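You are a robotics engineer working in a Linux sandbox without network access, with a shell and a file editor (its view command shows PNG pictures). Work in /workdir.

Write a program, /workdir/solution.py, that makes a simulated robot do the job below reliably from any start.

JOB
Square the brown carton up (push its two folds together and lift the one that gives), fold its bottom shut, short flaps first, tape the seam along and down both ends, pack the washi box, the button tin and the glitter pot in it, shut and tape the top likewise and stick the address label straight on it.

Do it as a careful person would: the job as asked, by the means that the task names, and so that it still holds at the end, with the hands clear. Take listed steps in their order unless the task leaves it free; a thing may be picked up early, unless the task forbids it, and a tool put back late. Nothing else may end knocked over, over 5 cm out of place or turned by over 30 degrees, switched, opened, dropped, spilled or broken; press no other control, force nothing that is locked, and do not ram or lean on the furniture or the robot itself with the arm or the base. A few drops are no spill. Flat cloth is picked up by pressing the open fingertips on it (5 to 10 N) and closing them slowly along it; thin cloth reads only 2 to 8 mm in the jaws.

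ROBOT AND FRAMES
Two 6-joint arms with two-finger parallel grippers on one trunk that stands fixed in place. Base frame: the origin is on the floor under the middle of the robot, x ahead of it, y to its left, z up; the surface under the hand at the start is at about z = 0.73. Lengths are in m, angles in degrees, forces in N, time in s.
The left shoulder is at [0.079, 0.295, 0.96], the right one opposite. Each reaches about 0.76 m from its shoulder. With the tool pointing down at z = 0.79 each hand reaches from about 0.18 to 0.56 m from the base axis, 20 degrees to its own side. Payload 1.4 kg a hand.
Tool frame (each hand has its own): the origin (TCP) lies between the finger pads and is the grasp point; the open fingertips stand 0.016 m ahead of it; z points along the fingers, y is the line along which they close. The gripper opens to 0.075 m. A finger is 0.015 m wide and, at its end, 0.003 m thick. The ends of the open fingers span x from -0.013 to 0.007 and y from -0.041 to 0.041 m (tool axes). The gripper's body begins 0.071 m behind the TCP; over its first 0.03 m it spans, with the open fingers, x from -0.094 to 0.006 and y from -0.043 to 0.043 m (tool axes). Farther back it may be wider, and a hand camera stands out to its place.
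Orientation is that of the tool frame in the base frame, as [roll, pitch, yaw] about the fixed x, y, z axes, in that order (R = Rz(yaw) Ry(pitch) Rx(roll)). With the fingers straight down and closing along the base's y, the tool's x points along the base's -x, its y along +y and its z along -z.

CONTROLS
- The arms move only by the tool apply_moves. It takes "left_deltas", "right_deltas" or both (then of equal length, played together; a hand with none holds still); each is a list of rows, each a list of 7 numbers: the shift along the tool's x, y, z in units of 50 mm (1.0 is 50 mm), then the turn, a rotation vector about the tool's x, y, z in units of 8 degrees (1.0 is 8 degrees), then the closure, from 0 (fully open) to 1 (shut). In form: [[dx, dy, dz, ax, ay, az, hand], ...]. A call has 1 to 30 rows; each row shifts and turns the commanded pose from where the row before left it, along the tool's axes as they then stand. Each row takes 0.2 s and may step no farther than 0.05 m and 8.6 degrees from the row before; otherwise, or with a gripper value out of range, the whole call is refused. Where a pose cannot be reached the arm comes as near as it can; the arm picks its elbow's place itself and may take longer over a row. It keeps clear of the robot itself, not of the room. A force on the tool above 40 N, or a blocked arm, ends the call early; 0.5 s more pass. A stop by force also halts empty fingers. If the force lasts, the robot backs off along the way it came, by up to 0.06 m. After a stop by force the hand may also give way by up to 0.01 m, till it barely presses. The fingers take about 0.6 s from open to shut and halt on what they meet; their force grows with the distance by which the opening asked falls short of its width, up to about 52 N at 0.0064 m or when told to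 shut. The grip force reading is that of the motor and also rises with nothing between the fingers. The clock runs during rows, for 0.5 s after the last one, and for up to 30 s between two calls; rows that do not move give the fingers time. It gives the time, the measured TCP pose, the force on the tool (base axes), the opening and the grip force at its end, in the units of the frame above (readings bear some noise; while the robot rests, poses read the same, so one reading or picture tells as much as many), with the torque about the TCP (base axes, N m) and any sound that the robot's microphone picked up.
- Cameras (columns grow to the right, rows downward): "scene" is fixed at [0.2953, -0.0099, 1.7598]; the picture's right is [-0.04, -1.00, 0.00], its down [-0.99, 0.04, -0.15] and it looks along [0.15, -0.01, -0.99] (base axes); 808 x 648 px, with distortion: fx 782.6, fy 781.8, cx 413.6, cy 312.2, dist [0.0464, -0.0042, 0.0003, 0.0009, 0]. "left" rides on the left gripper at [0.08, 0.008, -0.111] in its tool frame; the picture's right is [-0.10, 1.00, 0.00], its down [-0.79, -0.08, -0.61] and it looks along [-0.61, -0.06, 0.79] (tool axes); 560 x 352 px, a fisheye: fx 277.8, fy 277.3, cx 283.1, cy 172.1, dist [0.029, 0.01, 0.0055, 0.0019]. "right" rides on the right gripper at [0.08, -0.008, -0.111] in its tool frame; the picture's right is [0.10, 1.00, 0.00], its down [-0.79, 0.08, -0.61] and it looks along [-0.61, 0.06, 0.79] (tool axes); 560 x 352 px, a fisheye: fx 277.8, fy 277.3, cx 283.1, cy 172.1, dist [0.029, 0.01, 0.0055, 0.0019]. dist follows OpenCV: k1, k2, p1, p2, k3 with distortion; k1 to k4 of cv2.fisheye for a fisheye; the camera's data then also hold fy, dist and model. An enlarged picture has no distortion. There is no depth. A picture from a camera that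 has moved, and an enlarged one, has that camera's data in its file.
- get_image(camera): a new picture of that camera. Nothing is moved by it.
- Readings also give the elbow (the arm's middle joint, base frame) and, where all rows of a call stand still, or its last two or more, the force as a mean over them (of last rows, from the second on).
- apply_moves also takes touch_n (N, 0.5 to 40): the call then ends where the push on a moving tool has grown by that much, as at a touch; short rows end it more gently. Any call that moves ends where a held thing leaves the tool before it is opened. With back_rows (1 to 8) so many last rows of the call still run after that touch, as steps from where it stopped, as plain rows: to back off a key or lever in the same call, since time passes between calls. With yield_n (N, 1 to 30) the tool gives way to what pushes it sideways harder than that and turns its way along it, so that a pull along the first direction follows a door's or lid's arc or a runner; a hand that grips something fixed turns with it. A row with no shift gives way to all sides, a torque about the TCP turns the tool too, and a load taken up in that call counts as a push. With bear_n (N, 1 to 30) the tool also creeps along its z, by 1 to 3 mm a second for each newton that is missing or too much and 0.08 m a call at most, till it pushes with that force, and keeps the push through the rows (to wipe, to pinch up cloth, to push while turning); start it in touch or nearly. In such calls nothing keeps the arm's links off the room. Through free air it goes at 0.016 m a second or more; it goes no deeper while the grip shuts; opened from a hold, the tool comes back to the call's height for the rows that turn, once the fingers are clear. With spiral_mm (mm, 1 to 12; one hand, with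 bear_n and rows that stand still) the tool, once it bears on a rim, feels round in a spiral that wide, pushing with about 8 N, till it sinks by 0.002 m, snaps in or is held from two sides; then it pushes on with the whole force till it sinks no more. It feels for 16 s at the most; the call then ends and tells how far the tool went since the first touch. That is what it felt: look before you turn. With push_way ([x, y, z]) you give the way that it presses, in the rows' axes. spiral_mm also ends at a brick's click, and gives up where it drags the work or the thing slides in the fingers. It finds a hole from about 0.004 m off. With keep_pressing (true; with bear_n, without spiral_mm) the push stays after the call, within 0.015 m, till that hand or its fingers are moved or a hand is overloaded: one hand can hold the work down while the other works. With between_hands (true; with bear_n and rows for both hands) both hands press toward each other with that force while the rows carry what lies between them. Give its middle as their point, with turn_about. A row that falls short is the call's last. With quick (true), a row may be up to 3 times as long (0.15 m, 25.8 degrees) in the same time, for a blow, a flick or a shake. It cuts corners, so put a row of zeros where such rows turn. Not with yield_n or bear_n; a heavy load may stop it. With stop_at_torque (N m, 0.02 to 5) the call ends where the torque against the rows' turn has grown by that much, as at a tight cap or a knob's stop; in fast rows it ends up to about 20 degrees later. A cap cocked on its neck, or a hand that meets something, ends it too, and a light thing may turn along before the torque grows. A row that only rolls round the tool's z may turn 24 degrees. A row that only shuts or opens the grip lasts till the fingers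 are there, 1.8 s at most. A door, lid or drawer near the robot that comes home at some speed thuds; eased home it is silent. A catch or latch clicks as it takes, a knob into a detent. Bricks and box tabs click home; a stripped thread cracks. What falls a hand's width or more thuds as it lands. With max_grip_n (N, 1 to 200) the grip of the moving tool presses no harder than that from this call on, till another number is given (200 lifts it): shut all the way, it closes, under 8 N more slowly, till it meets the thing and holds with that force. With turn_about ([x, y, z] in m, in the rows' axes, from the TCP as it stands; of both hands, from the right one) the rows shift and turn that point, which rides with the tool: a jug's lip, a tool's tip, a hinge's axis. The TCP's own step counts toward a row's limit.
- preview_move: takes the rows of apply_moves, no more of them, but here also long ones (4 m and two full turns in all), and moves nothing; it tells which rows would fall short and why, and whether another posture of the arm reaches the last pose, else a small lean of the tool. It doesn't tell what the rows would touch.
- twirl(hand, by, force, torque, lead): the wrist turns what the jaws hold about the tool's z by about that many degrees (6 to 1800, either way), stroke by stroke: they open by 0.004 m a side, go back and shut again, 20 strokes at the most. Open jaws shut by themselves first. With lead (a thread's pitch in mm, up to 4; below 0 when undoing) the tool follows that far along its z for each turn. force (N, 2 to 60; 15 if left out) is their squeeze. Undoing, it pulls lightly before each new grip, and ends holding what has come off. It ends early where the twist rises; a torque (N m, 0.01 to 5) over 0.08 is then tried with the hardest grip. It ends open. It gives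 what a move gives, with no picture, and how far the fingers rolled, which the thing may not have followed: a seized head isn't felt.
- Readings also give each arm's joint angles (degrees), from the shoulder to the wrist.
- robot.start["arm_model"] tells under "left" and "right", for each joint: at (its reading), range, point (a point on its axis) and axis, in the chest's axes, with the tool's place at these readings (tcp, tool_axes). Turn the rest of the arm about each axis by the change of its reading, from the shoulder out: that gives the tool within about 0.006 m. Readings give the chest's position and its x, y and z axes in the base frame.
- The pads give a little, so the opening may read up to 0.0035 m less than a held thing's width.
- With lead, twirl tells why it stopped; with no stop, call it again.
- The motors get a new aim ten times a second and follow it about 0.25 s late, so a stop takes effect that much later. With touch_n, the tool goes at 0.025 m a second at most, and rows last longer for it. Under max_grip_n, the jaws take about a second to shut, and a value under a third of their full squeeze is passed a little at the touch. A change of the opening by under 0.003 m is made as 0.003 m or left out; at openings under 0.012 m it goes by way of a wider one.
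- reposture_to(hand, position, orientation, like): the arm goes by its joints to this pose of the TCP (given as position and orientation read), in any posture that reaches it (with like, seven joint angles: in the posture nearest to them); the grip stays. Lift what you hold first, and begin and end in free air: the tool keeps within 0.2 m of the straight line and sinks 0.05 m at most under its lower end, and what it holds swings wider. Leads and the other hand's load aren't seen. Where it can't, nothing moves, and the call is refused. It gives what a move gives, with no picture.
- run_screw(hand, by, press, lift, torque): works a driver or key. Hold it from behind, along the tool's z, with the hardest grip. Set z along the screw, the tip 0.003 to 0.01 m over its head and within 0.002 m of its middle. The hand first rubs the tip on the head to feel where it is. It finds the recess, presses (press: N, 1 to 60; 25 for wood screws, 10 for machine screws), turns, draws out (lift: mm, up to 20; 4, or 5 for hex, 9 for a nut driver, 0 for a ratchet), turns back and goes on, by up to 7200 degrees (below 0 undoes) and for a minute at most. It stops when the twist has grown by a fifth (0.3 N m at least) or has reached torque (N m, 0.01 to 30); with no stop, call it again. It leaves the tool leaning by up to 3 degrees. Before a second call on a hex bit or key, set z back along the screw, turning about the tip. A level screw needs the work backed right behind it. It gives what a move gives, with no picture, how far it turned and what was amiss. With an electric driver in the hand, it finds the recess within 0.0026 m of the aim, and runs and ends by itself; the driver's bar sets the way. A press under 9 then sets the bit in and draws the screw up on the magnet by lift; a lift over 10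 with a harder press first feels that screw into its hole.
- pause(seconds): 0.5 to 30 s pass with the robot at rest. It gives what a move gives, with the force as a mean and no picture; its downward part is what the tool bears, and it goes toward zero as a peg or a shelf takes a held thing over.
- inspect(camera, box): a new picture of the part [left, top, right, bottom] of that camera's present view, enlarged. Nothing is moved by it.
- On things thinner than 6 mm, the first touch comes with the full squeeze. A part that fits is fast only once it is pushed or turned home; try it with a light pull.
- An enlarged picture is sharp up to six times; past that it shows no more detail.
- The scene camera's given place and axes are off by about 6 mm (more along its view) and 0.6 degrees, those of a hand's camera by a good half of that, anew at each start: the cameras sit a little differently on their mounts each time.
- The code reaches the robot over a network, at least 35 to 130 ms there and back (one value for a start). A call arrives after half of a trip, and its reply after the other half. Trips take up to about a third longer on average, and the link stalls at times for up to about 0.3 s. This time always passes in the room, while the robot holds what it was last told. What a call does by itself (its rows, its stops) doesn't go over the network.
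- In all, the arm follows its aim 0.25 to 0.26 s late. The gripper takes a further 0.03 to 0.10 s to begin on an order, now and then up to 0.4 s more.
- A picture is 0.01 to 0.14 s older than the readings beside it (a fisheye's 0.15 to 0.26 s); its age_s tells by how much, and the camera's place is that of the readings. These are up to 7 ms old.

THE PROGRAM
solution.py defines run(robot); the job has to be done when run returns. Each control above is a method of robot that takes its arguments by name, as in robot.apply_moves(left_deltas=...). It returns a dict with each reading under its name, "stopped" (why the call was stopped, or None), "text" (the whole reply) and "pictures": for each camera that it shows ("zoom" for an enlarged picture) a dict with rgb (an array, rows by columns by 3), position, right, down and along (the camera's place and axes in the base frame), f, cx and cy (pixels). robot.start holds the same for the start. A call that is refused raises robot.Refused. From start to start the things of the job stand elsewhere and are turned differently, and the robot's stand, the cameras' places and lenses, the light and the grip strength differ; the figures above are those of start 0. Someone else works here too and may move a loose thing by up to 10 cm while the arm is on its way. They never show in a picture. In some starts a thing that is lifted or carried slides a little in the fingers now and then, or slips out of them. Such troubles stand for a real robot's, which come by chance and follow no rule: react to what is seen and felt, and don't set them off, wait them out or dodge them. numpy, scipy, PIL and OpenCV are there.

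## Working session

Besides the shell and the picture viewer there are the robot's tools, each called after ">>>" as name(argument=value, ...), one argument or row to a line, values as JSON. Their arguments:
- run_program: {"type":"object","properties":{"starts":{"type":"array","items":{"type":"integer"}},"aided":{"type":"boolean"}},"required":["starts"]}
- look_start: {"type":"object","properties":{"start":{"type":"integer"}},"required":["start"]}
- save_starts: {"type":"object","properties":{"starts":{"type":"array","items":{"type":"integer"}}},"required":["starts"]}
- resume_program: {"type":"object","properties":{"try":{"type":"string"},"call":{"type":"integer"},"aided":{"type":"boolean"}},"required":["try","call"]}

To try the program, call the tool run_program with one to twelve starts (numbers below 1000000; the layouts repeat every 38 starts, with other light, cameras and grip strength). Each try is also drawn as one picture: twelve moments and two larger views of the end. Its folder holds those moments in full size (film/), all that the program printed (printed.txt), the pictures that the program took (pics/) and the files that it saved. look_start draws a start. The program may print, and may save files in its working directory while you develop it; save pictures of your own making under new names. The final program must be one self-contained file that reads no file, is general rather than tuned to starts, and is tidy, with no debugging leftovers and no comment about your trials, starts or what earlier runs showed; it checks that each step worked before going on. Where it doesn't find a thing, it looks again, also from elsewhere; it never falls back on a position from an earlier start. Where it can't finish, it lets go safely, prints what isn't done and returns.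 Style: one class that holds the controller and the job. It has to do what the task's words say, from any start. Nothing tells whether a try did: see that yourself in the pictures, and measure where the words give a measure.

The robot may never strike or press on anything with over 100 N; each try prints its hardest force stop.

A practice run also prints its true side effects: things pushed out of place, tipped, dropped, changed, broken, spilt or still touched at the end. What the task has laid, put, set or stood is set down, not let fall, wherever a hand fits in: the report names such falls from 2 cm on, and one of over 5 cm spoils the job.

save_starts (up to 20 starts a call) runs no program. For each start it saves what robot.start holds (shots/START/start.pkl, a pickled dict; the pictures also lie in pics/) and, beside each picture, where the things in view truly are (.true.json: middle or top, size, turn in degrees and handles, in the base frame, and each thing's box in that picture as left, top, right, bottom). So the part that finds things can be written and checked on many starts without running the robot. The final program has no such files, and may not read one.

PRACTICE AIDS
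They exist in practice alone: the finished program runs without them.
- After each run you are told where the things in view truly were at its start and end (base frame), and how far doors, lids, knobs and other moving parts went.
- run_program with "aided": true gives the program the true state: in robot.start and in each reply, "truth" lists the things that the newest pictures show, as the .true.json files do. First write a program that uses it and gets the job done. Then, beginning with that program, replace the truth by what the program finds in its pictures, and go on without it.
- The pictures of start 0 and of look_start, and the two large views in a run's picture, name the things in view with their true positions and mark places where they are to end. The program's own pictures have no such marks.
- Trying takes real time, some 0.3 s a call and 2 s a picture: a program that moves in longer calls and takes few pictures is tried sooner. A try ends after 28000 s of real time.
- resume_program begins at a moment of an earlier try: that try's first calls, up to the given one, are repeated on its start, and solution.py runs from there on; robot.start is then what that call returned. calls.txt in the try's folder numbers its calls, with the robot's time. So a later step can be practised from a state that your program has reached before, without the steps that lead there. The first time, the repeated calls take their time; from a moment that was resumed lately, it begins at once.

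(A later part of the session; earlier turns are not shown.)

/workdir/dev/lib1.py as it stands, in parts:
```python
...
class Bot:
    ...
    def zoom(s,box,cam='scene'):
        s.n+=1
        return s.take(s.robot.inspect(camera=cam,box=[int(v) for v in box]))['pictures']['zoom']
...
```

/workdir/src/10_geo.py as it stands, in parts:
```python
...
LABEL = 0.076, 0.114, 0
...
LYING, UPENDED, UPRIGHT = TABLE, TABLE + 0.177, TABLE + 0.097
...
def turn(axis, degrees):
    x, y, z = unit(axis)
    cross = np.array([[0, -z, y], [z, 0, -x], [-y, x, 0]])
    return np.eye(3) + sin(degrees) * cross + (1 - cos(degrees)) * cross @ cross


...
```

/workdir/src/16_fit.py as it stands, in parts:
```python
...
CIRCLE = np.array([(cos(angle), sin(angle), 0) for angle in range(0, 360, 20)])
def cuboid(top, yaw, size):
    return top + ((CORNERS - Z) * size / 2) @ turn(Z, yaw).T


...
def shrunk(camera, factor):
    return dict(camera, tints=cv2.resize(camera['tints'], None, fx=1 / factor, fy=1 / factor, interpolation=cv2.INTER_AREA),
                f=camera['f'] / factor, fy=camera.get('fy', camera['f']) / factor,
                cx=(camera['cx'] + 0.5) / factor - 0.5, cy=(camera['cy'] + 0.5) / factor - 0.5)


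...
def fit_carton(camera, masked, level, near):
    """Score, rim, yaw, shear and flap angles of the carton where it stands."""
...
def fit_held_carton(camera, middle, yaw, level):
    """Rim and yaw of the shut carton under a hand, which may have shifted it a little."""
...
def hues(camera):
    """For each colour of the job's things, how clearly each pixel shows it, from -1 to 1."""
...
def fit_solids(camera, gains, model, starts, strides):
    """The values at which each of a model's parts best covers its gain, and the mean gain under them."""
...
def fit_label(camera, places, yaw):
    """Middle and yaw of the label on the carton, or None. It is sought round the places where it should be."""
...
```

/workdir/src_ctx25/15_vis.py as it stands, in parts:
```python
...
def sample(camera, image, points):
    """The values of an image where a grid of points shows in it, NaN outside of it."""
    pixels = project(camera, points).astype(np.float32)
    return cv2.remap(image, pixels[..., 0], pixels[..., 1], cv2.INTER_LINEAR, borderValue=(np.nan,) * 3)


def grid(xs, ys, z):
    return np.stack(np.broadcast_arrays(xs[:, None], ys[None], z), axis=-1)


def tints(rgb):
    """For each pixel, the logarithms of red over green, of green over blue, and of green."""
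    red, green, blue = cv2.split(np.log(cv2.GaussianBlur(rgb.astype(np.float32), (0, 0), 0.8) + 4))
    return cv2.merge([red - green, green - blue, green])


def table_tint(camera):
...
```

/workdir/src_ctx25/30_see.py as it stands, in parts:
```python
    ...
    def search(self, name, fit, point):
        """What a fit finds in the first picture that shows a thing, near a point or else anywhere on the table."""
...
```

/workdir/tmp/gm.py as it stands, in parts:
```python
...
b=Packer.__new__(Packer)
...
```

View /workdir/tmp/n.png

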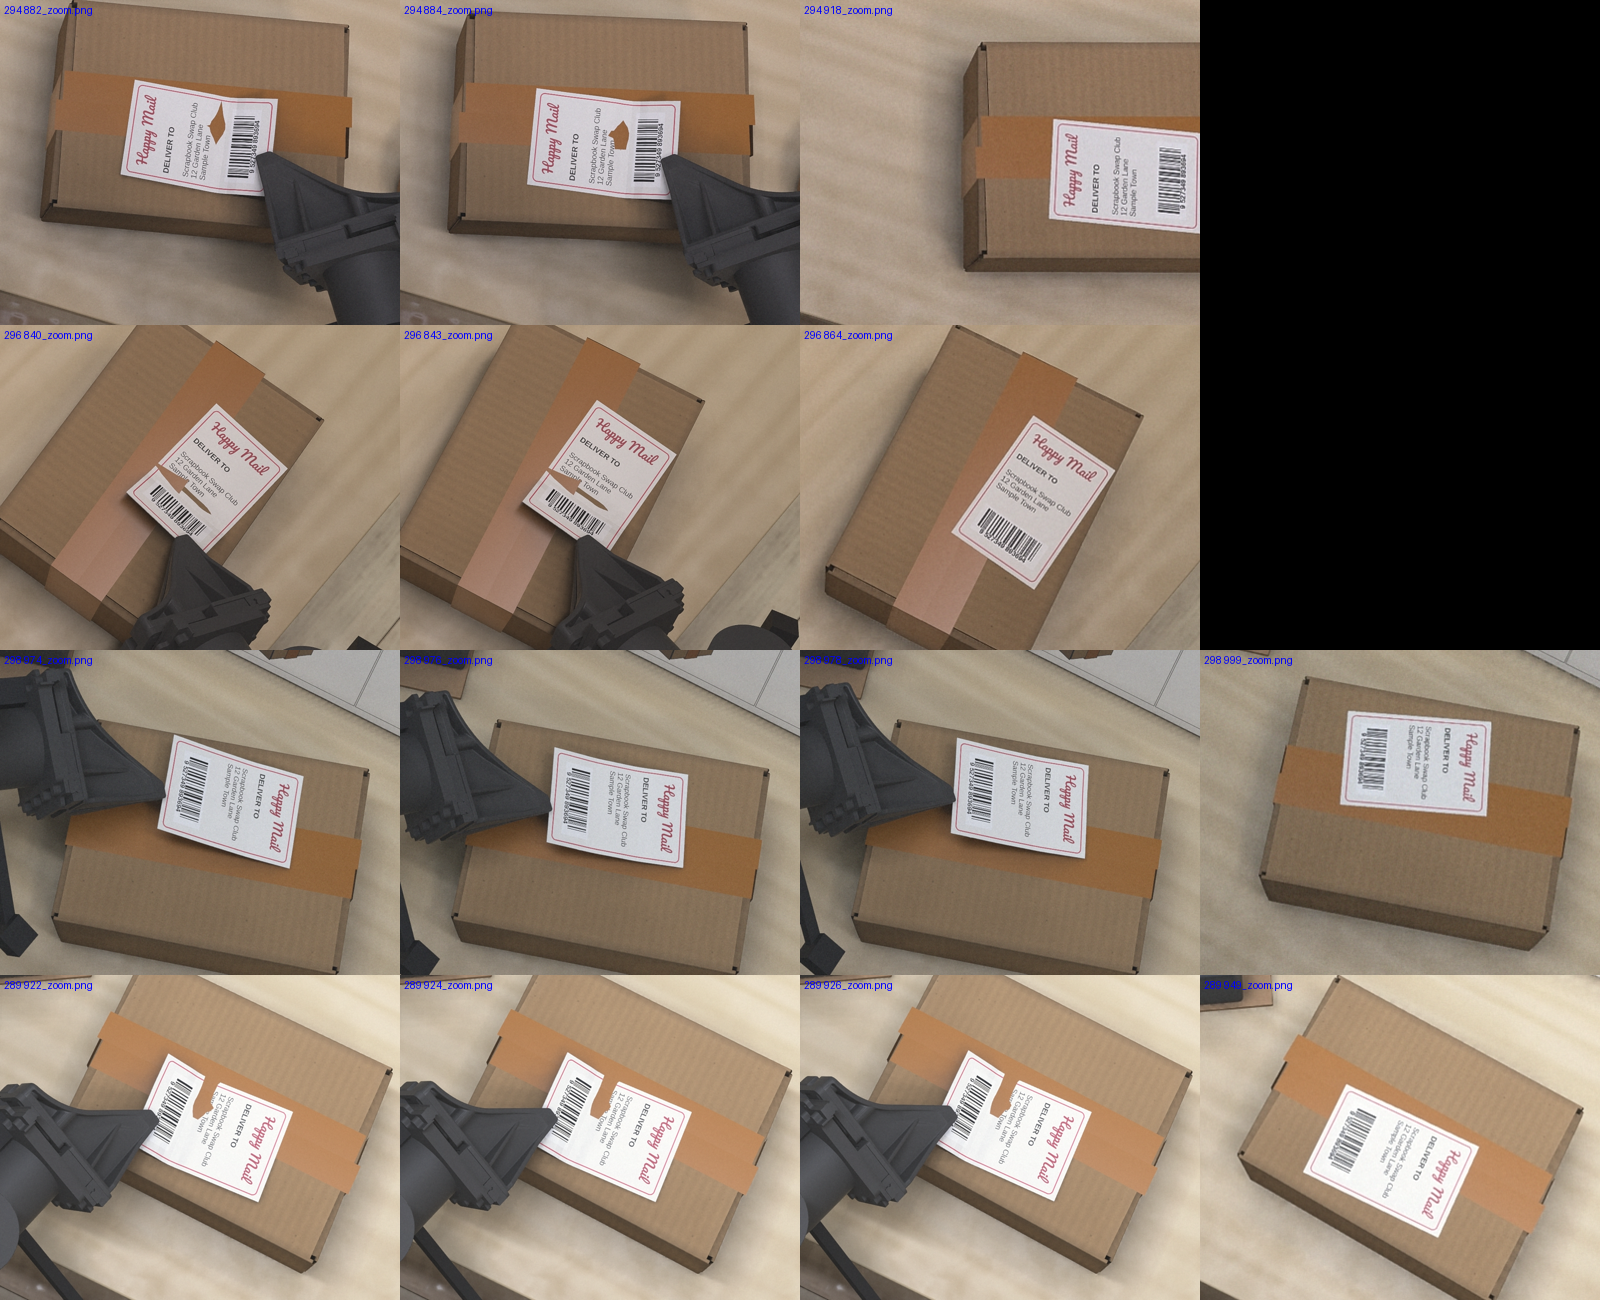

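View /workdir/tmp/m.png

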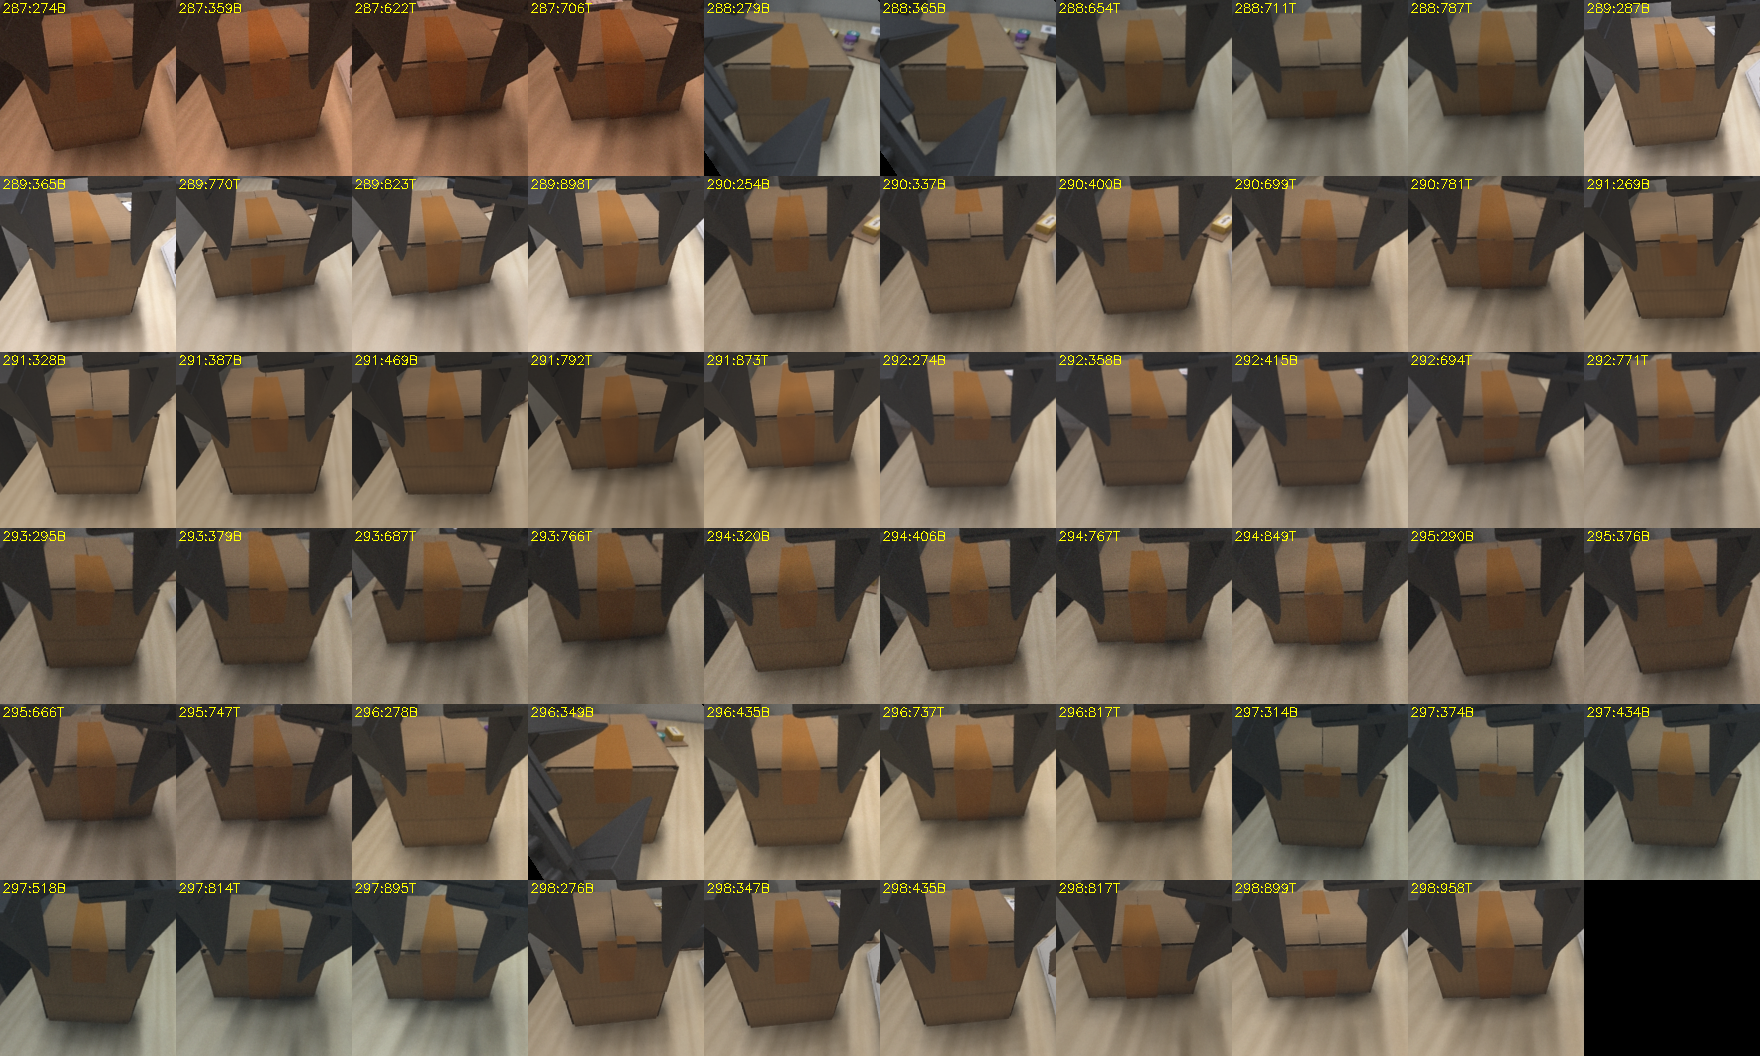

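```bash
cd /workdir; for d in runs/15[289]_*; do [ -f $d/log.txt ] || continue; python3 - $d <<'E'
import sys,re
L=open(sys.argv[1]+'/log.txt').read().split('\n');o=[]
for i,l in enumerate(L):
    if 'label plan' in l: o.append(' '.join(l.split()[2:7]))
    if 'LABEL' in l:
        m=re.search(r'array\(\[(.*?)\]\), np.float64\((.*?)\)\) (\S+) true \[(.*?)\] (\S+) (\S+)',l)
        if m: o.append(f'[{m[2]}/{m[5]} z{m[4].split()[2]} t{m[6]}]')
    if 'carton T' in l: last=l.split()[-1]
    if 'peel_labe' in l and not any(x.startswith('c') for x in o): o.append('c'+last)
if o: print(sys.argv[1][-3:],*o)
E
done; grep -n "def fit_held_carton" -A22 src/16_fit.py; grep -n "def fit_solids" -A28 src/1[56]*.py | cut -d- -f3-; grep -n "def hues" -A22 src/15_vis.py; grep -n "^LABEL\|LABEL =" src/*.py; grep -n "def fit_carton" -A40 src/16_fit.py
```

```text
244 left 10 0 20 -1 c-0.8 [-4.0/-2.4 z6 t0] [-0.6/1.6 z5 t1] [-0.4/-1.4 z-5 t0]
245 left 0 0 20 -1 c-1.5 [-2.8/-0.7 z8 t7] [-0.6/1.3 z7 t4] [0.0/0.1 z-5 t0]
246 left 10 0 20 1 c1.2 [1.0/1.8 z5 t0] [2.1/2.3 z-5 t0]
247 left 0 0 20 1 c-0.3 [2.0/3.3 z6 t1] [1.5/2.3 z6 t1] [-0.4/1.3 z6 t0] [3.3/3.7 z-5 t0]
248 left 0 0 20 1 c0.5 [-7.9/-2.5 z10 t15] [4.2/4.5 z5 t1] [-2.1/2.5 z9 t13] [-0.5/-2.0 z-5 t0]
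249 left 50 0 30 1 c0.5 [-2.6/0.5 z9 t9] [-0.9/2.5 z10 t11] [-0.7/-1.4 z-5 t0]
250 left 0 0 20 -1 c0.7 [-2.5/-1.7 z5 t2] [-2.2/-0.7 z6 t2] [-0.7/1.3 z6 t3] [-1.0/-0.8 z-5 t0]
252 right -60 0 20 -1 c0.5 [-1.6/-1.5 z7 t2] [-3.6/-3.4 z-5 t0]
253 left 0 0 20 -1 c-1.3 left 0 0 20 -1 left 0 0 20 -1 left 0 0 20 -1
254 left 30 0 20 1 c0.1 [-0.7/-0.1 z5 t1] [-0.4/-0.3 z-5 t0]
256 right -70 0 20 -1 c-0.0 [-4.4/-4.0 z6 t2] [-0.8/-1.0 z6 t1] [-0.6/-1.0 z6 t0] [-4.7/-5.2 z-5 t0]
257 left 20 0 20 1 c1.0 [-2.0/-0.0 z5 t0] [-0.5/-0.3 z-5 t0]
258 left 60 8 50 1 c-0.6 [-8.4/-7.4 z6 t0] [-1.7/-0.4 z6 t0] [-7.0/-6.6 z-5 t0]
259 left 0 0 20 1 c0.6 [-0.9/0.4 z7 t1] [0.1/0.4 z5 t0] [0.2/-0.6 z-5 t0]
260 left 20 0 20 1 c-0.3 left 20 0 20 1 [-6.8/0.1 z18 t24] [1.3/6.1 z16 t21] [5.4/5.3 z-5 t0]
261 left 70 0 40 1 c0.6 [-2.5/-2.6 z6 t0] [-0.7/0.4 z6 t0] [-1.5/-1.7 z-5 t0]
262 right -80 0 20 -1 c-0.5 right -80 0 20 -1 right -80 0 20 -1 right -80 0 20 -1
263 right -90 8 20 -1 c1.1 [-2.7/-2.1 z6 t1] [-1.6/-1.1 z6 t2] [-0.8/-0.1 z6 t0] [-2.5/-2.5 z-5 t0]
264 left 10 0 20 -1 c-1.3 [-1.8/0.3 z6 t3] [0.7/1.4 z-5 t0]
255 left 90 0 20 1 c0.8 [1.8/1.2 z5 t0] [2.3/2.2 z5 t0] [2.1/2.2 z5 t0] [2.9/1.4 z-5 t0]
262 right -80 0 20 -1 c-0.6 right -80 0 20 -1 [0.5/-1.1 z7 t5] [-1.0/-2.1 z5 t2] [-2.4/-1.7 z-5 t0]
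265 left -10 0 20 -1 c-0.7 [-1.0/0.8 z6 t4] [-0.6/0.8 z7 t5] [1.4/0.9 z-5 t0]
266 left 0 0 20 -1 c-0.8 [2.0/2.9 z7 t5] [-0.1/1.9 z10 t12] [-0.8/-0.3 z-5 t0]
268 left 0 0 20 -1 c0.3 [-2.9/-2.3 z5 t2] [-1.2/-0.3 z5 t0] [-1.5/-0.7 z-5 t0]
269 left 40 0 50 1 c0.1 [-4.7/-4.1 z6 t1] [-1.1/-0.1 z6 t1] [-3.7/-3.6 z-5 t0]
270 right -80 0 20 -1 c-0.4 [-2.7/-2.6 z10 t24] [-0.4/-0.6 z9 t23] [-0.9/-1.9 z-4 t0]
271 left 0 0 20 -1 c-0.0 [-1.2/0.0 z6 t4] [-0.4/1.0 z8 t6] [0.1/0.3 z-5 t0]
272 right -10 0 20 -1 c0.5 right -10 0 20 -1 right -10 0 20 -1 [-2.8/-2.2 z8 t8] [-1.7/-0.2 z7 t6] [-1.2/-0.8 z-5 t0]
273 right 0 0 20 -1 c-0.6 [2.2/1.6 z7 t4] [0.5/-0.4 z6 t2] [0.0/-0.4 z7 t4] [1.0/0.5 z-5 t0]
274 left 0 0 20 -1 c0.3 [-2.1/-0.3 z6 t3] [-0.8/-0.3 z5 t0] [-0.2/0.1 z-5 t0]
139:def fit_held_carton(camera, middle, yaw, level):
140-    """Rim and yaw of the shut carton under a hand, which may have shifted it a little."""
141-    def model(x, y, yaw):
142-        return panels(camera['position'], np.array([x, y, level - WALL / 2]), turn(Z, yaw), 90, (90,) * 4, 90 * (level == UPRIGHT))
143-
144-    starts = [(*(middle + turn(Z, yaw) @ [sway, 0, 0])[:2], yaw) for sway in np.arange(-0.02, 0.025, 0.004)]
145-    x, y, yaw = climb(card_scorer(camera, 2, [cuboid(middle, yaw, (0, 0, 0))], model), starts, (0.002, 0.002, 1))
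146-    return np.array([x, y, middle[2]]), yaw
147-
148-
149-def carton_block(middle, yaw, shear, flaps):
150-    if middle[2] > LYING:
151-        return Block(middle + FLAP * cos(flaps.min()) * Z, yaw, (2 * HALF_WIDTH + 0.01, 2 * HALF_LENGTH + 0.01, WALL))
152-    wall = 0.16 * (sin(shear) * Z - cos(shear) * turn(Z, yaw) @ Y)
153-    return Block(middle + wall * [0.5, 0.5, 1], yaw, (WALL + 2 * FLAP, 2 * HALF_LENGTH + 0.16 * abs(cos(shear)), wall[2]))
154-
155-
156-def tape_cover(camera, points):
157-    """In what share of its length a strip of points shows the width of the tape, which is redder than card."""
158-    redness = sample(camera, camera['tints'], points) @ [1, 0, 0.08]
159-    return np.mean((redness > np.percentile(redness, 35, axis=0) + 0.04).mean(axis=0) > 0.25)
160-
161-
src/16_fit.py:186:def fit_solids(camera, gains, model, starts, strides):
    """The values at which each of a model's parts best covers its gain, and the mean gain under them."""
    def score(values):
        image = render(camera, model(*values))
        return sum(np.vdot(gain, image == number) for number, gain in enumerate(gains, 1))

    values = climb(score, [climb(score, starts, strides)], np.array(strides) / 3)
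    return values, score(values) / (np.count_nonzero(render(camera, model(*values))) + 50)


def fit_thing(camera, name, near, reach, inside=False):
    """One of the goods as a block, or None where the picture does not show it within reach of a point.

    Print and glare leave holes in its colour, which are filled. Inside the dark carton less of it needs to show.
    The lamp on the robot's trunk is as teal as the tin, so nothing counts that shows there."""
    def model(x, y, yaw=0):
        top = np.array([x, y, near[2]])
        return [cylinder(top, size[0] / 2, size[2]) if rounded else cuboid(top, yaw, size)]

    size, seen = GOODS[name], hues(camera)
    rounded = size[0] == size[1]
    if inside and not rounded:
        seen[name] = np.maximum(seen[name], seen['glare'])
    radius = int(0.4 * size[1] * camera['f'] / np.linalg.norm(camera['position'] - near))
    filled = cv2.morphologyEx(seen[name], cv2.MORPH_CLOSE, cv2.getStructuringElement(cv2.MORPH_ELLIPSE, (2 * radius + 1,) * 2))
    for outline in cv2.findContours(np.uint8((filled > 0) * (not inside)), cv2.RETR_EXTERNAL, cv2.CHAIN_APPROX_SIMPLE)[0]:
        filled = np.maximum(filled, cv2.fillConvexPoly(-np.ones_like(filled), cv2.convexHull(outline), 0.7))
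    gain = np.max([filled, 0.45 * seen['white'] - 0.55, seen['hidden']], axis=0)
    spot = max(spots(camera, filled, size[0], near - size[2] / 2 * Z, reach), key=lambda spot: spot[0] > TRUNK_FRONT + 0.05)
src/10_geo.py:31:LABEL_HEIGHT, LABEL_OFFSET = TABLE + 0.081, 0.031
src/10_geo.py:32:LABEL = 0.076, 0.114, 0
99:def fit_carton(camera, masked, level, near):
100-    """Score, rim, yaw, shear and flap angles of the carton where it stands."""
101-    def shear(yaw, ends):
102-        return 90 + np.clip(ends - yaw, -35, 35) * (level == UPENDED)
103-
104-    def model(x, y, yaw, ends, *flaps):
105-        return panels(camera['position'], np.array([x, y, level - WALL / 2]), turn(Z, yaw), shear(yaw, ends), flaps, 90 * (level == UPRIGHT))
106-
107-    def fine(values):
108-        """Adds to the score how far the flaps' free edges lie where the flutes of the card show."""
109-        boards = model(*values)
110-        ends = (boards[:, [0, 4]] + boards[:, [1, 5]]) / 2
111-        ends = ends[(ends[:, 0, 2] > level - 0.02) & (np.linalg.norm(boards[:, 0] - boards[:, 2], axis=1) < WALL - 0.005)]
112-        return shapes(values) + 90 * np.nansum(sample(camera, flutes, np.linspace(ends[:, 0], ends[:, 1], 20)[1:-1]))
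113-
114-    def placed(flaps):
115-        x, y, yaw = climb(lambda v: rough([*v, v[2], *flaps]), [(*(near[:2] + shift), 0) for shift in (0, *0.08 * CIRCLE[::3, :2])],
116-                          (0.025, 0.025, 20))
117-        best = max((moved(rough, [(x, y, yaw + sector + by, yaw + sector + by) for by in (-15, 0, 15)], flaps, 0.008)
118-                    for sector in (0, 45, 90, 135)), key=rough)
119-        return moved(shapes, [best[:4]], flaps, 0.003)
120-
121-    def moved(score, starts, flaps, stride):
122-        return np.r_[climb(lambda v: score([*v, *flaps]), starts, stride * np.array([1, 1, 700, 700])), flaps]
123-
124-    rough, shapes = (card_scorer(camera, factor, masked, model) for factor in (4, 2))
125-    flutes = cv2.GaussianBlur(np.tanh(cv2.cornerMinEigenVal(camera['tints'][..., 2].copy(), 5) / 0.015), (0, 0), 2.5)
126-    values = max(map(placed, ((0, 0, 0, 0), (68, 68, -2, -2), (88, 88, 52, 52), (90, 90, 90, 90))), key=fine)
127-    for flap in range(7, 3, -1):
128-        angles = range(-30, 20 if values[4:6].max() < 20 else 91, 2) if flap > 5 else range(82 if values[6:].max() > 35 else -6, 91, 4)
129-        other = max((np.r_[values[:flap], angle, values[flap + 1:]] for angle in angles), key=fine)
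130-        if fine(other) > fine(values) + 5 * abs(other - values).sum():
131-            values = other
132-    leaning_over = np.r_[-FLAP * sin(1) * turn(Z, values[2])[:2, 0], 0, 0, 0, 0, 1, -1] * (values[6:].max() < 20)
133-    values = max((values + by * leaning_over for by in range(-8, 9, 2)), key=lambda other: fine(other) - 5 * abs(other[6] - other[7]))
134-    x, y, yaw, ends, *_ = values = moved(fine, [values[:4]], values[4:], 0.002)
135-    flaps = values[[4, 5, 6, 7] if abs(wrap(yaw)) < 90 else [5, 4, 7, 6]]
136-    return shapes(values), np.array([x, y, level + 0.004 * (flaps[2:].min() > 30)]), wrap(yaw, 180), shear(yaw, ends), flaps
137-
138-
139-def fit_held_carton(camera, middle, yaw, level):
```

```bash
cd /workdir; cat dev/ds.py | head -50; grep -n "^def cuboid" -A8 src/1*.py | cut -d- -f3-; grep -n "^def render" -A14 src/1*.py| cut -d- -f3-;  grep -n "^def climb" -A22 src/1*.py| cut -d- -f3-; grep -n "^def hues" -A26 src/1*.py| cut -d- -f3-; ls runs/15[289]_*/pics -d | wc -l; for s in 294 296 298; do grep -n inspect runs/167_start$s/calls.txt | tail -9 | cut -d: -f2 | tr '\n' ';'; echo; done
```

```text
# dataset access: for d in looks('076*','find_carton'): d['camera'] (developed), d['T'] (truth by name)
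import sys,glob,pickle,os,json,time
sys.path.insert(0,'/workdir/dev');import cam
from PIL import Image
for _f in sorted(glob.glob('/workdir/src/1*.py')): exec(open(_f).read())
np.set_printoptions(precision=3,suppress=True,linewidth=200)
def records(run):
    f=open(run+'/looks.pkl','rb');R=[]
    try:
        while True: R.append(pickle.load(f))
    except EOFError: pass
    P=sorted(glob.glob(run+'/*.png'),key=lambda p:int(os.path.basename(p).split('_')[0]))
    for d,p in zip(R,P[len(P)-len(R):]): d['file']=p;d['run']=os.path.basename(run);d['T']={t['name']:t for t in d['truth'] or []};d['name']=d['run'].replace('_start','/')+':'+str(d['n'])
    return R
def looks(pattern='*',by=None):
    for run in sorted(glob.glob('/workdir/data/'+pattern)):
        R=records(run);W={}
        for d in R:
            if by and not any(b in list(dict.fromkeys(d['by']))[:2] for b in by.split()): continue
            k=d['cam']
            if k not in W: W[k]=(d.get('wood') or {}).get(k)
            if W[k] is None: W[k]=table_tint(cam.load(R[0]['file'] if k=='scene' else f'{run}/000_{k}.png'))
            c=cam.load(d['file']);c['position']=c['position']-(d.get('eye_error') if k=='scene' and d.get('eye_error') is not None else 0);c['tints']=tints(c['rgb'])-W[k];d['camera']=c
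            yield d
def draw(c,parts,color=(0,255,0),im=None):
    im=c['rgb'].copy() if im is None else im
    for p in parts: cv2.polylines(im,[cv2.convexHull((project(c,p)*16).astype(np.int32))],True,color,1,cv2.LINE_AA,4)
    return im
def crop(im,c,parts,pad=25):
    u=project(c,np.vstack(parts));m=(u.min(0)+u.max(0))/2;h=(u.max(0)-u.min(0)).max()/2+pad
    return cv2.getRectSubPix(im,(int(2*h),int(2*h)),tuple(map(float,m)))
def show(ims,cols=5,w=380,names=None):
    ims=[cv2.resize(i,(w,int(w*i.shape[0]/i.shape[1])),interpolation=cv2.INTER_AREA) for i in ims];h=max(i.shape[0] for i in ims)
    W=np.zeros((h*((len(ims)+cols-1)//cols),w*cols,3),np.uint8)
    for k,i in enumerate(ims):
        if names: cv2.putText(i,names[k],(2,12),0,0.42,(255,255,0))
        W[k//cols*h:k//cols*h+i.shape[0],k%cols*w:k%cols*w+w]=i
    Image.fromarray(W).save('/workdir/tmp/m.png')
def true_rim(T,z):
    c=[];ref=T['brown carton inside']['top'] if 'brown carton inside' in T else None
    if 'brown carton inside' in T: t=T['brown carton inside'];c=[(np.array(t['top']),t['yaw'])]
    W={n:np.array(t['centre']) for n,t in T.items() if n=='brown carton' or n.startswith('brown') and(n.endswith('wall') or n.endswith('flap'))}
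    if ref is None: ref=np.mean(list(W.values()),0)
    for n,t in T.items():
        if n=='brown carton': yaw=t['yaw'];d=0.0817*turn(Z,yaw)@Y
        elif n.startswith('brown') and n.endswith('wall'):
            v=np.array(t['centre'])-t['pivot'];yaw=np.degrees(np.arctan2(v[1],v[0]));d=turn(Z,yaw)@Y*(0.0817 if 'back' in n else 0.1117);yaw+=0 if 'back' in n else 90
        else: continue
        c.append((min((np.array(t['centre'])+k*d for k in(1,-1)),key=lambda p:np.linalg.norm((p-ref)[:2])),yaw))
    if not c: return np.full(3,np.nan),np.nan
src/16_fit.py:7:def cuboid(top, yaw, size):
    return top + ((CORNERS - Z) * size / 2) @ turn(Z, yaw).T


def cylinder(top, radius, height):
    return np.vstack([top + radius * CIRCLE, top + radius * CIRCLE - height * Z])


def panels(eye, centre, axes, shear, upper=(0, 0, 0, 0), lower=0):
src/16_fit.py:38:def render(camera, parts):
    """An image that shows convex parts, each given by its corners, as their numbers from 1 on."""
    image = np.zeros(camera['tints'].shape[:2], np.uint8)
    pixels = np.int32(16 * project(camera, np.vstack(parts)))
    for number, corners in enumerate(np.split(pixels, np.cumsum([len(part) for part in parts[:-1]], dtype=int)), 1):
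        cv2.fillConvexPoly(image, cv2.convexHull(corners), number, shift=4)
    return image


def above(values, level, width):
    """1 where values lie well above a level, -1 where they lie well below it."""
    return np.clip((values - level) / width, -1, 1)


def climb(score, starts, strides):
src/16_fit.py:52:def climb(score, starts, strides):
    """The values of the highest score, sought from the best of some starts."""
    simplex = max(starts, key=score) + np.vstack([np.zeros(len(strides)), np.diag(strides)])
    return optimize.minimize(lambda trial: -score(trial), simplex[0], method='Nelder-Mead',
                             options={'initial_simplex': simplex, 'maxfev': 20 * len(strides)}).x


def card_scorer(camera, factor, masked, model):
    """A function that tells how well a model of panels agrees with a picture in colour, shading and edges.

    The colour counts neither in deep shadow nor on the masked parts of the room, which are as brown as card."""
    def edges(axis):
        slope = np.diff(cv2.GaussianBlur(light, (0, 0), 0.7), axis=axis)
        return 6 / factor * (cv2.GaussianBlur(np.tanh(abs(slope) / 0.06), (0, 0), 1) - 0.2)

    def score(values):
        parts = model(*values)
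        image, normals = render(camera, parts), (parts[:, 0] - parts[:, 1]) / CARD
        upward = normals[:, 2] * np.sign((normals * (camera['position'] - parts[:, 0])).sum(axis=1))
        shading = cv2.LUT(image, np.resize(np.float32([0, *above(upward, 0.3, 0.3)]), 256))
        return (np.vdot(gain, image > 0) + 0.3 * np.vdot(bright, shading)
                + np.vdot(across, image[:, 1:] != image[:, :-1]) + np.vdot(down, image[1:] != image[:-1]))

src/16_fit.py:162:def hues(camera):
    """For each colour of the job's things, how clearly each pixel shows it, from -1 to 1."""
    red, yellow, light = cv2.split(camera['tints'])
    grey, bright = above(-red - yellow, 0.1, 0.06), above(cv2.morphologyEx(light, cv2.MORPH_CLOSE, np.ones((5, 5))), -0.45, 0.2)
    return {'washi box': above(np.minimum(yellow - 2 * red, yellow), np.interp(light, [-1.5, -0.5], [0.15, 0.09]), 0.05),
            'button tin': above(-red, 0.27, 0.1),
            'glitter pot': above(np.minimum(red - yellow, -1.3 * yellow), 0.35, 0.15),
            'red': above(np.minimum(red - yellow, 1.5 * red + yellow), 0.2, 0.1),
            'pink': above(-yellow - 0.35 * red, 0, 0.05),
            'orange': above(np.minimum(yellow, 2 * red), 0.16, 0.07),
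            'brown': above(red + yellow, 0.09, 0.05),
            'grey': grey, 'white': np.minimum(grey, bright), 'dark': np.minimum(grey, -bright),
            'glare': np.minimum(above(-red - yellow, 0, 0.05), above(light, 0, 0.1)),
            'hidden': 0.45 * np.minimum(above(-red - yellow, -0.05, 0.06), above(-light, 0.9, 0.3)) - 0.55}


def spots(camera, gain, width, near, reach):
    """The few points, level with a point and within reach of it, round which the gain is highest."""
    points, count = near + grid(*[np.arange(-reach, reach, 0.004)] * 2, 0), int(width / 0.004)
    mean = ndimage.gaussian_filter(np.nan_to_num(sample(camera, gain, points), nan=-1), count / 3, mode='constant', cval=-1)
    peaks = mean == ndimage.maximum_filter(mean, count)
    return points[peaks][np.argsort(-mean[peaks])[:4]]


def fit_solids(camera, gains, model, starts, strides):
    """The values at which each of a model's parts best covers its gain, and the mean gain under them."""
    def score(values):
36
797 1457.8 s inspect;805 1475.4 s inspect;806 1476.1 s inspect;819 1501.4 s inspect;821 1502.5 s inspect;854 1594.8 s inspect;855 1595.5 s inspect;856 1595.7 s inspect;864 1614.2 s inspect;
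752 1375.9 s inspect;758 1390.3 s inspect;766 1406.3 s inspect;767 1407.1 s inspect;779 1428.9 s inspect;781 1430.5 s inspect;802 1491.2 s inspect;803 1491.9 s inspect;804 1492.1 s inspect;
891 1600.1 s inspect;897 1614.4 s inspect;898 1615.5 s inspect;910 1634.7 s inspect;912 1636.1 s inspect;914 1637.1 s inspect;935 1698.3 s inspect;936 1699.0 s inspect;937 1699.1 s inspect;
```

```bash
cd /workdir; export OMP_NUM_THREADS=1; cat > dev/lab.py <<'E'
exec(open('/workdir/dev/ds.py').read())
def fit_held_label(camera, middle, yaw):
    def model(x, y, yaw, rise):
        corners = cuboid(0 * Z, 0, LABEL)
        return [[x, y, middle[2]] + (corners + np.outer(corners[:, 1] < 0, rise * Z)) @ turn(Z, yaw).T]
    seen = hues(camera)
    starts = [(*(middle + shift)[:2], yaw + by, 0.015) for shift in (0, *0.02 * CIRCLE[::3]) for by in (-12, 0, 12)]
    v, share = fit_solids(camera, [np.maximum(seen['white'], seen['hidden'])], model, starts, (0.006, 0.006, 5, 0.02))
    return v
def fit2(camera, middle, yaw):
    def model(x, y, yaw, tilt):
        far = LABEL[1] / 2 * Y
        return [[x, y, middle[2]] + (far + cuboid(-far, 0, LABEL) @ turn(X, tilt)) @ turn(Z, yaw).T]
    seen = hues(camera)
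    starts = [(*(middle + shift)[:2], yaw + by, t) for shift in (0, *0.02 * CIRCLE[::3]) for by in (-12, 0, 12) for t in (5,20)]
    g=[np.maximum(seen['white'], seen['hidden'])]
    v, share = fit_solids(camera, g, model, starts, (0.006, 0.006, 5, 8))
    return v
def faredge(camera,v,z):
    f=turn(Z,v[2]);w=hues(camera)['white'];best=[]
    xs=np.linspace(-0.032,0.032,33)
    for by in np.arange(-8,8.1,0.25):
        for d in np.arange(-0.008,0.008,0.0003):
            p=np.r_[v[:2],z]+(0.057+d)*f@Y+np.outer(xs,turn(Z,v[2]+by)@X)
            best.append((np.nansum(sample(camera,w,p-0.0006*f@Y)-sample(camera,w,p+0.0006*f@Y)),by))
    return v[2]+max(best)[1]
FIN={287:0,288:0,289:4,290:-2,291:3,292:1,293:2,294:-6,295:0,296:-8,297:1,298:6}
for run in sorted(glob.glob('/workdir/runs/'+sys.argv[1])):
    fs=sorted(glob.glob(run+'/pics/*zoom.png'),key=lambda f:int(f.split('/')[-1].split('_')[0]))
    if len(fs)<12: continue
    F=[json.load(open(f[:-3]+'json'))['f'] for f in fs]
    big=[i for i in range(len(fs)-12,len(fs)) if F[i]>1900]
    if not big: continue
    W=table_tint(cam.load(sorted(glob.glob(run+'/pics/00[1-9]_scene.png'))[0]))
    def load(k): c=cam.load(fs[k]);c['tints']=tints(c['rgb'])-W;return c
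    def centre(c):
        h,w=c['rgb'].shape[:2];r=c['along']+(w/2-c['cx'])/c['f']*c['right']+(h/2-c['cy'])/c['f']*c['down'];return c['position']+r*(UPRIGHT+.004-c['position'][2])/r[2]
    c=load(big[0]);m=centre(c)
    _,cm,cy,*_=fit_carton(load(big[0]-1),[cuboid(0*Z,0,(0,0,0))],UPRIGHT,m)
    d=hues(c)['dark'];yaw=max((cy,cy+180),key=lambda y:np.nansum(sample(c,d,m+grid(np.arange(-.1,.1,.005),np.arange(-.12,-.05,.005),0.02)@turn(Z,y).T)>0))
    o=[]
    for k in big:
        c=load(k);a=fit_label(c,[m],yaw);b=fit_held_label(c,m,yaw);e=fit2(c,m,yaw);h=fit_held_carton(shrunk(c,2),cm,cy,UPRIGHT)
        if a: o.append(f'[{a[1]-yaw:.1f} {b[2]-yaw:.1f} {e[2]-yaw:.1f} t{e[3]:.0f} e{faredge(c,e,m[2])-yaw:.1f} c{h[1]-cy:.1f}]')
    print(run[-3:],FIN.get(int(run[-3:]),''),*o,flush=True)
E
(timeout 500 python3 dev/lab.py '167*' > tmp/a.txt 2>&1 &  timeout 500 python3 dev/lab.py '158*' > tmp/b.txt 2>&1; wait); cat tmp/a.txt tmp/b.txt
```

```text
287 0 [-1.7 -1.7 -1.8 t0 e-0.3 c0.2] [-0.2 -0.2 4.3 t29 e1.8 c0.3]
288 0 [89.1 94.4 -1.0 t45 e-1.2 c50.8]
289 4 [3.3 2.0 7.1 t24 e4.1 c-0.2] [2.3 1.2 6.7 t25 e3.2 c-0.9] [1.4 0.5 5.5 t24 e2.3 c-1.5]
290 -2 [0.1 0.3 -4.0 t20 e-2.0 c1.1] [2.3 -0.6 -1.8 t21 e1.5 c3.8]
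291 3 [1.3 0.7 0.3 t-10 e1.5 c-0.8] [1.1 0.1 1.9 t5 e1.9 c-0.6] [1.2 -0.4 3.9 t23 e1.9 c-0.8]
292 1 [-1.7 -1.1 -1.3 t15 e-1.3 c-1.3] [-1.4 -0.8 -0.8 t16 e-1.1 c-1.1]
293 2 [0.8 13.9 6.3 t19 e2.8 c0.5] [1.8 10.5 9.4 t22 e3.9 c1.7] [2.1 9.7 9.7 t23 e3.9 c2.2]
294 -6 [-3.2 -3.3 -3.2 t-1 e-3.9 c1.4] [-0.4 -0.4 -0.3 t-1 e-1.1 c4.1]
295 0 [-0.5 -3.0 3.6 t19 e-0.2 c-0.0] [0.0 -2.0 5.9 t24 e0.7 c0.1] [0.5 -1.6 4.8 t20 e1.0 c1.3]
296 -8 [-9.1 -8.1 -8.2 t14 e-8.7 c-1.3] [-0.6 -0.0 -0.0 t14 e-0.3 c6.8]
297 1 [-0.1 0.3 0.4 t8 e0.4 c0.8] [0.1 0.7 0.6 t7 e0.6 c1.0]
298 6 [-6.3 -2.9 0.3 t21 e0.5 c-0.1] [0.5 1.6 6.0 t18 e6.0 c-0.2] [-0.0 1.8 6.7 t21 e6.7 c-0.2]
254  [-1.2 -0.8 -0.9 t12 e-0.7 c-0.9]
256  [-3.9 -4.0 -9.0 t33 e-4.0 c0.3] [-0.1 -0.2 -0.1 t4 e-0.1 c4.5] [-0.2 -0.1 -0.4 t4 e-0.1 c3.5]
257 
258  [-8.6 -8.9 -5.9 t20 e-7.6 c-1.0] [-1.3 -1.8 0.8 t19 e-0.4 c6.0]
259  [-0.9 3.9 1.3 t16 e0.1 c0.5] [-0.1 3.2 2.2 t16 e0.5 c2.1]
260  [-6.9 2.3 0.9 t26 e0.1 c-0.0] [1.5 7.5 6.1 t21 e6.4 c0.2]
261  [-2.7 -0.1 -1.0 t14 e-2.0 c-0.9] [-0.4 2.1 0.8 t15 e0.1 c1.0]
262 
263  [-3.7 -3.6 -3.7 t0 e-3.7 c-0.5] [-2.5 -2.8 -2.8 t-1 e-2.6 c-0.3] [-1.7 -1.8 -1.8 t-1 e-1.8 c1.1]
264  [-0.9 -1.5 3.7 t23 e0.5 c-0.1]
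```

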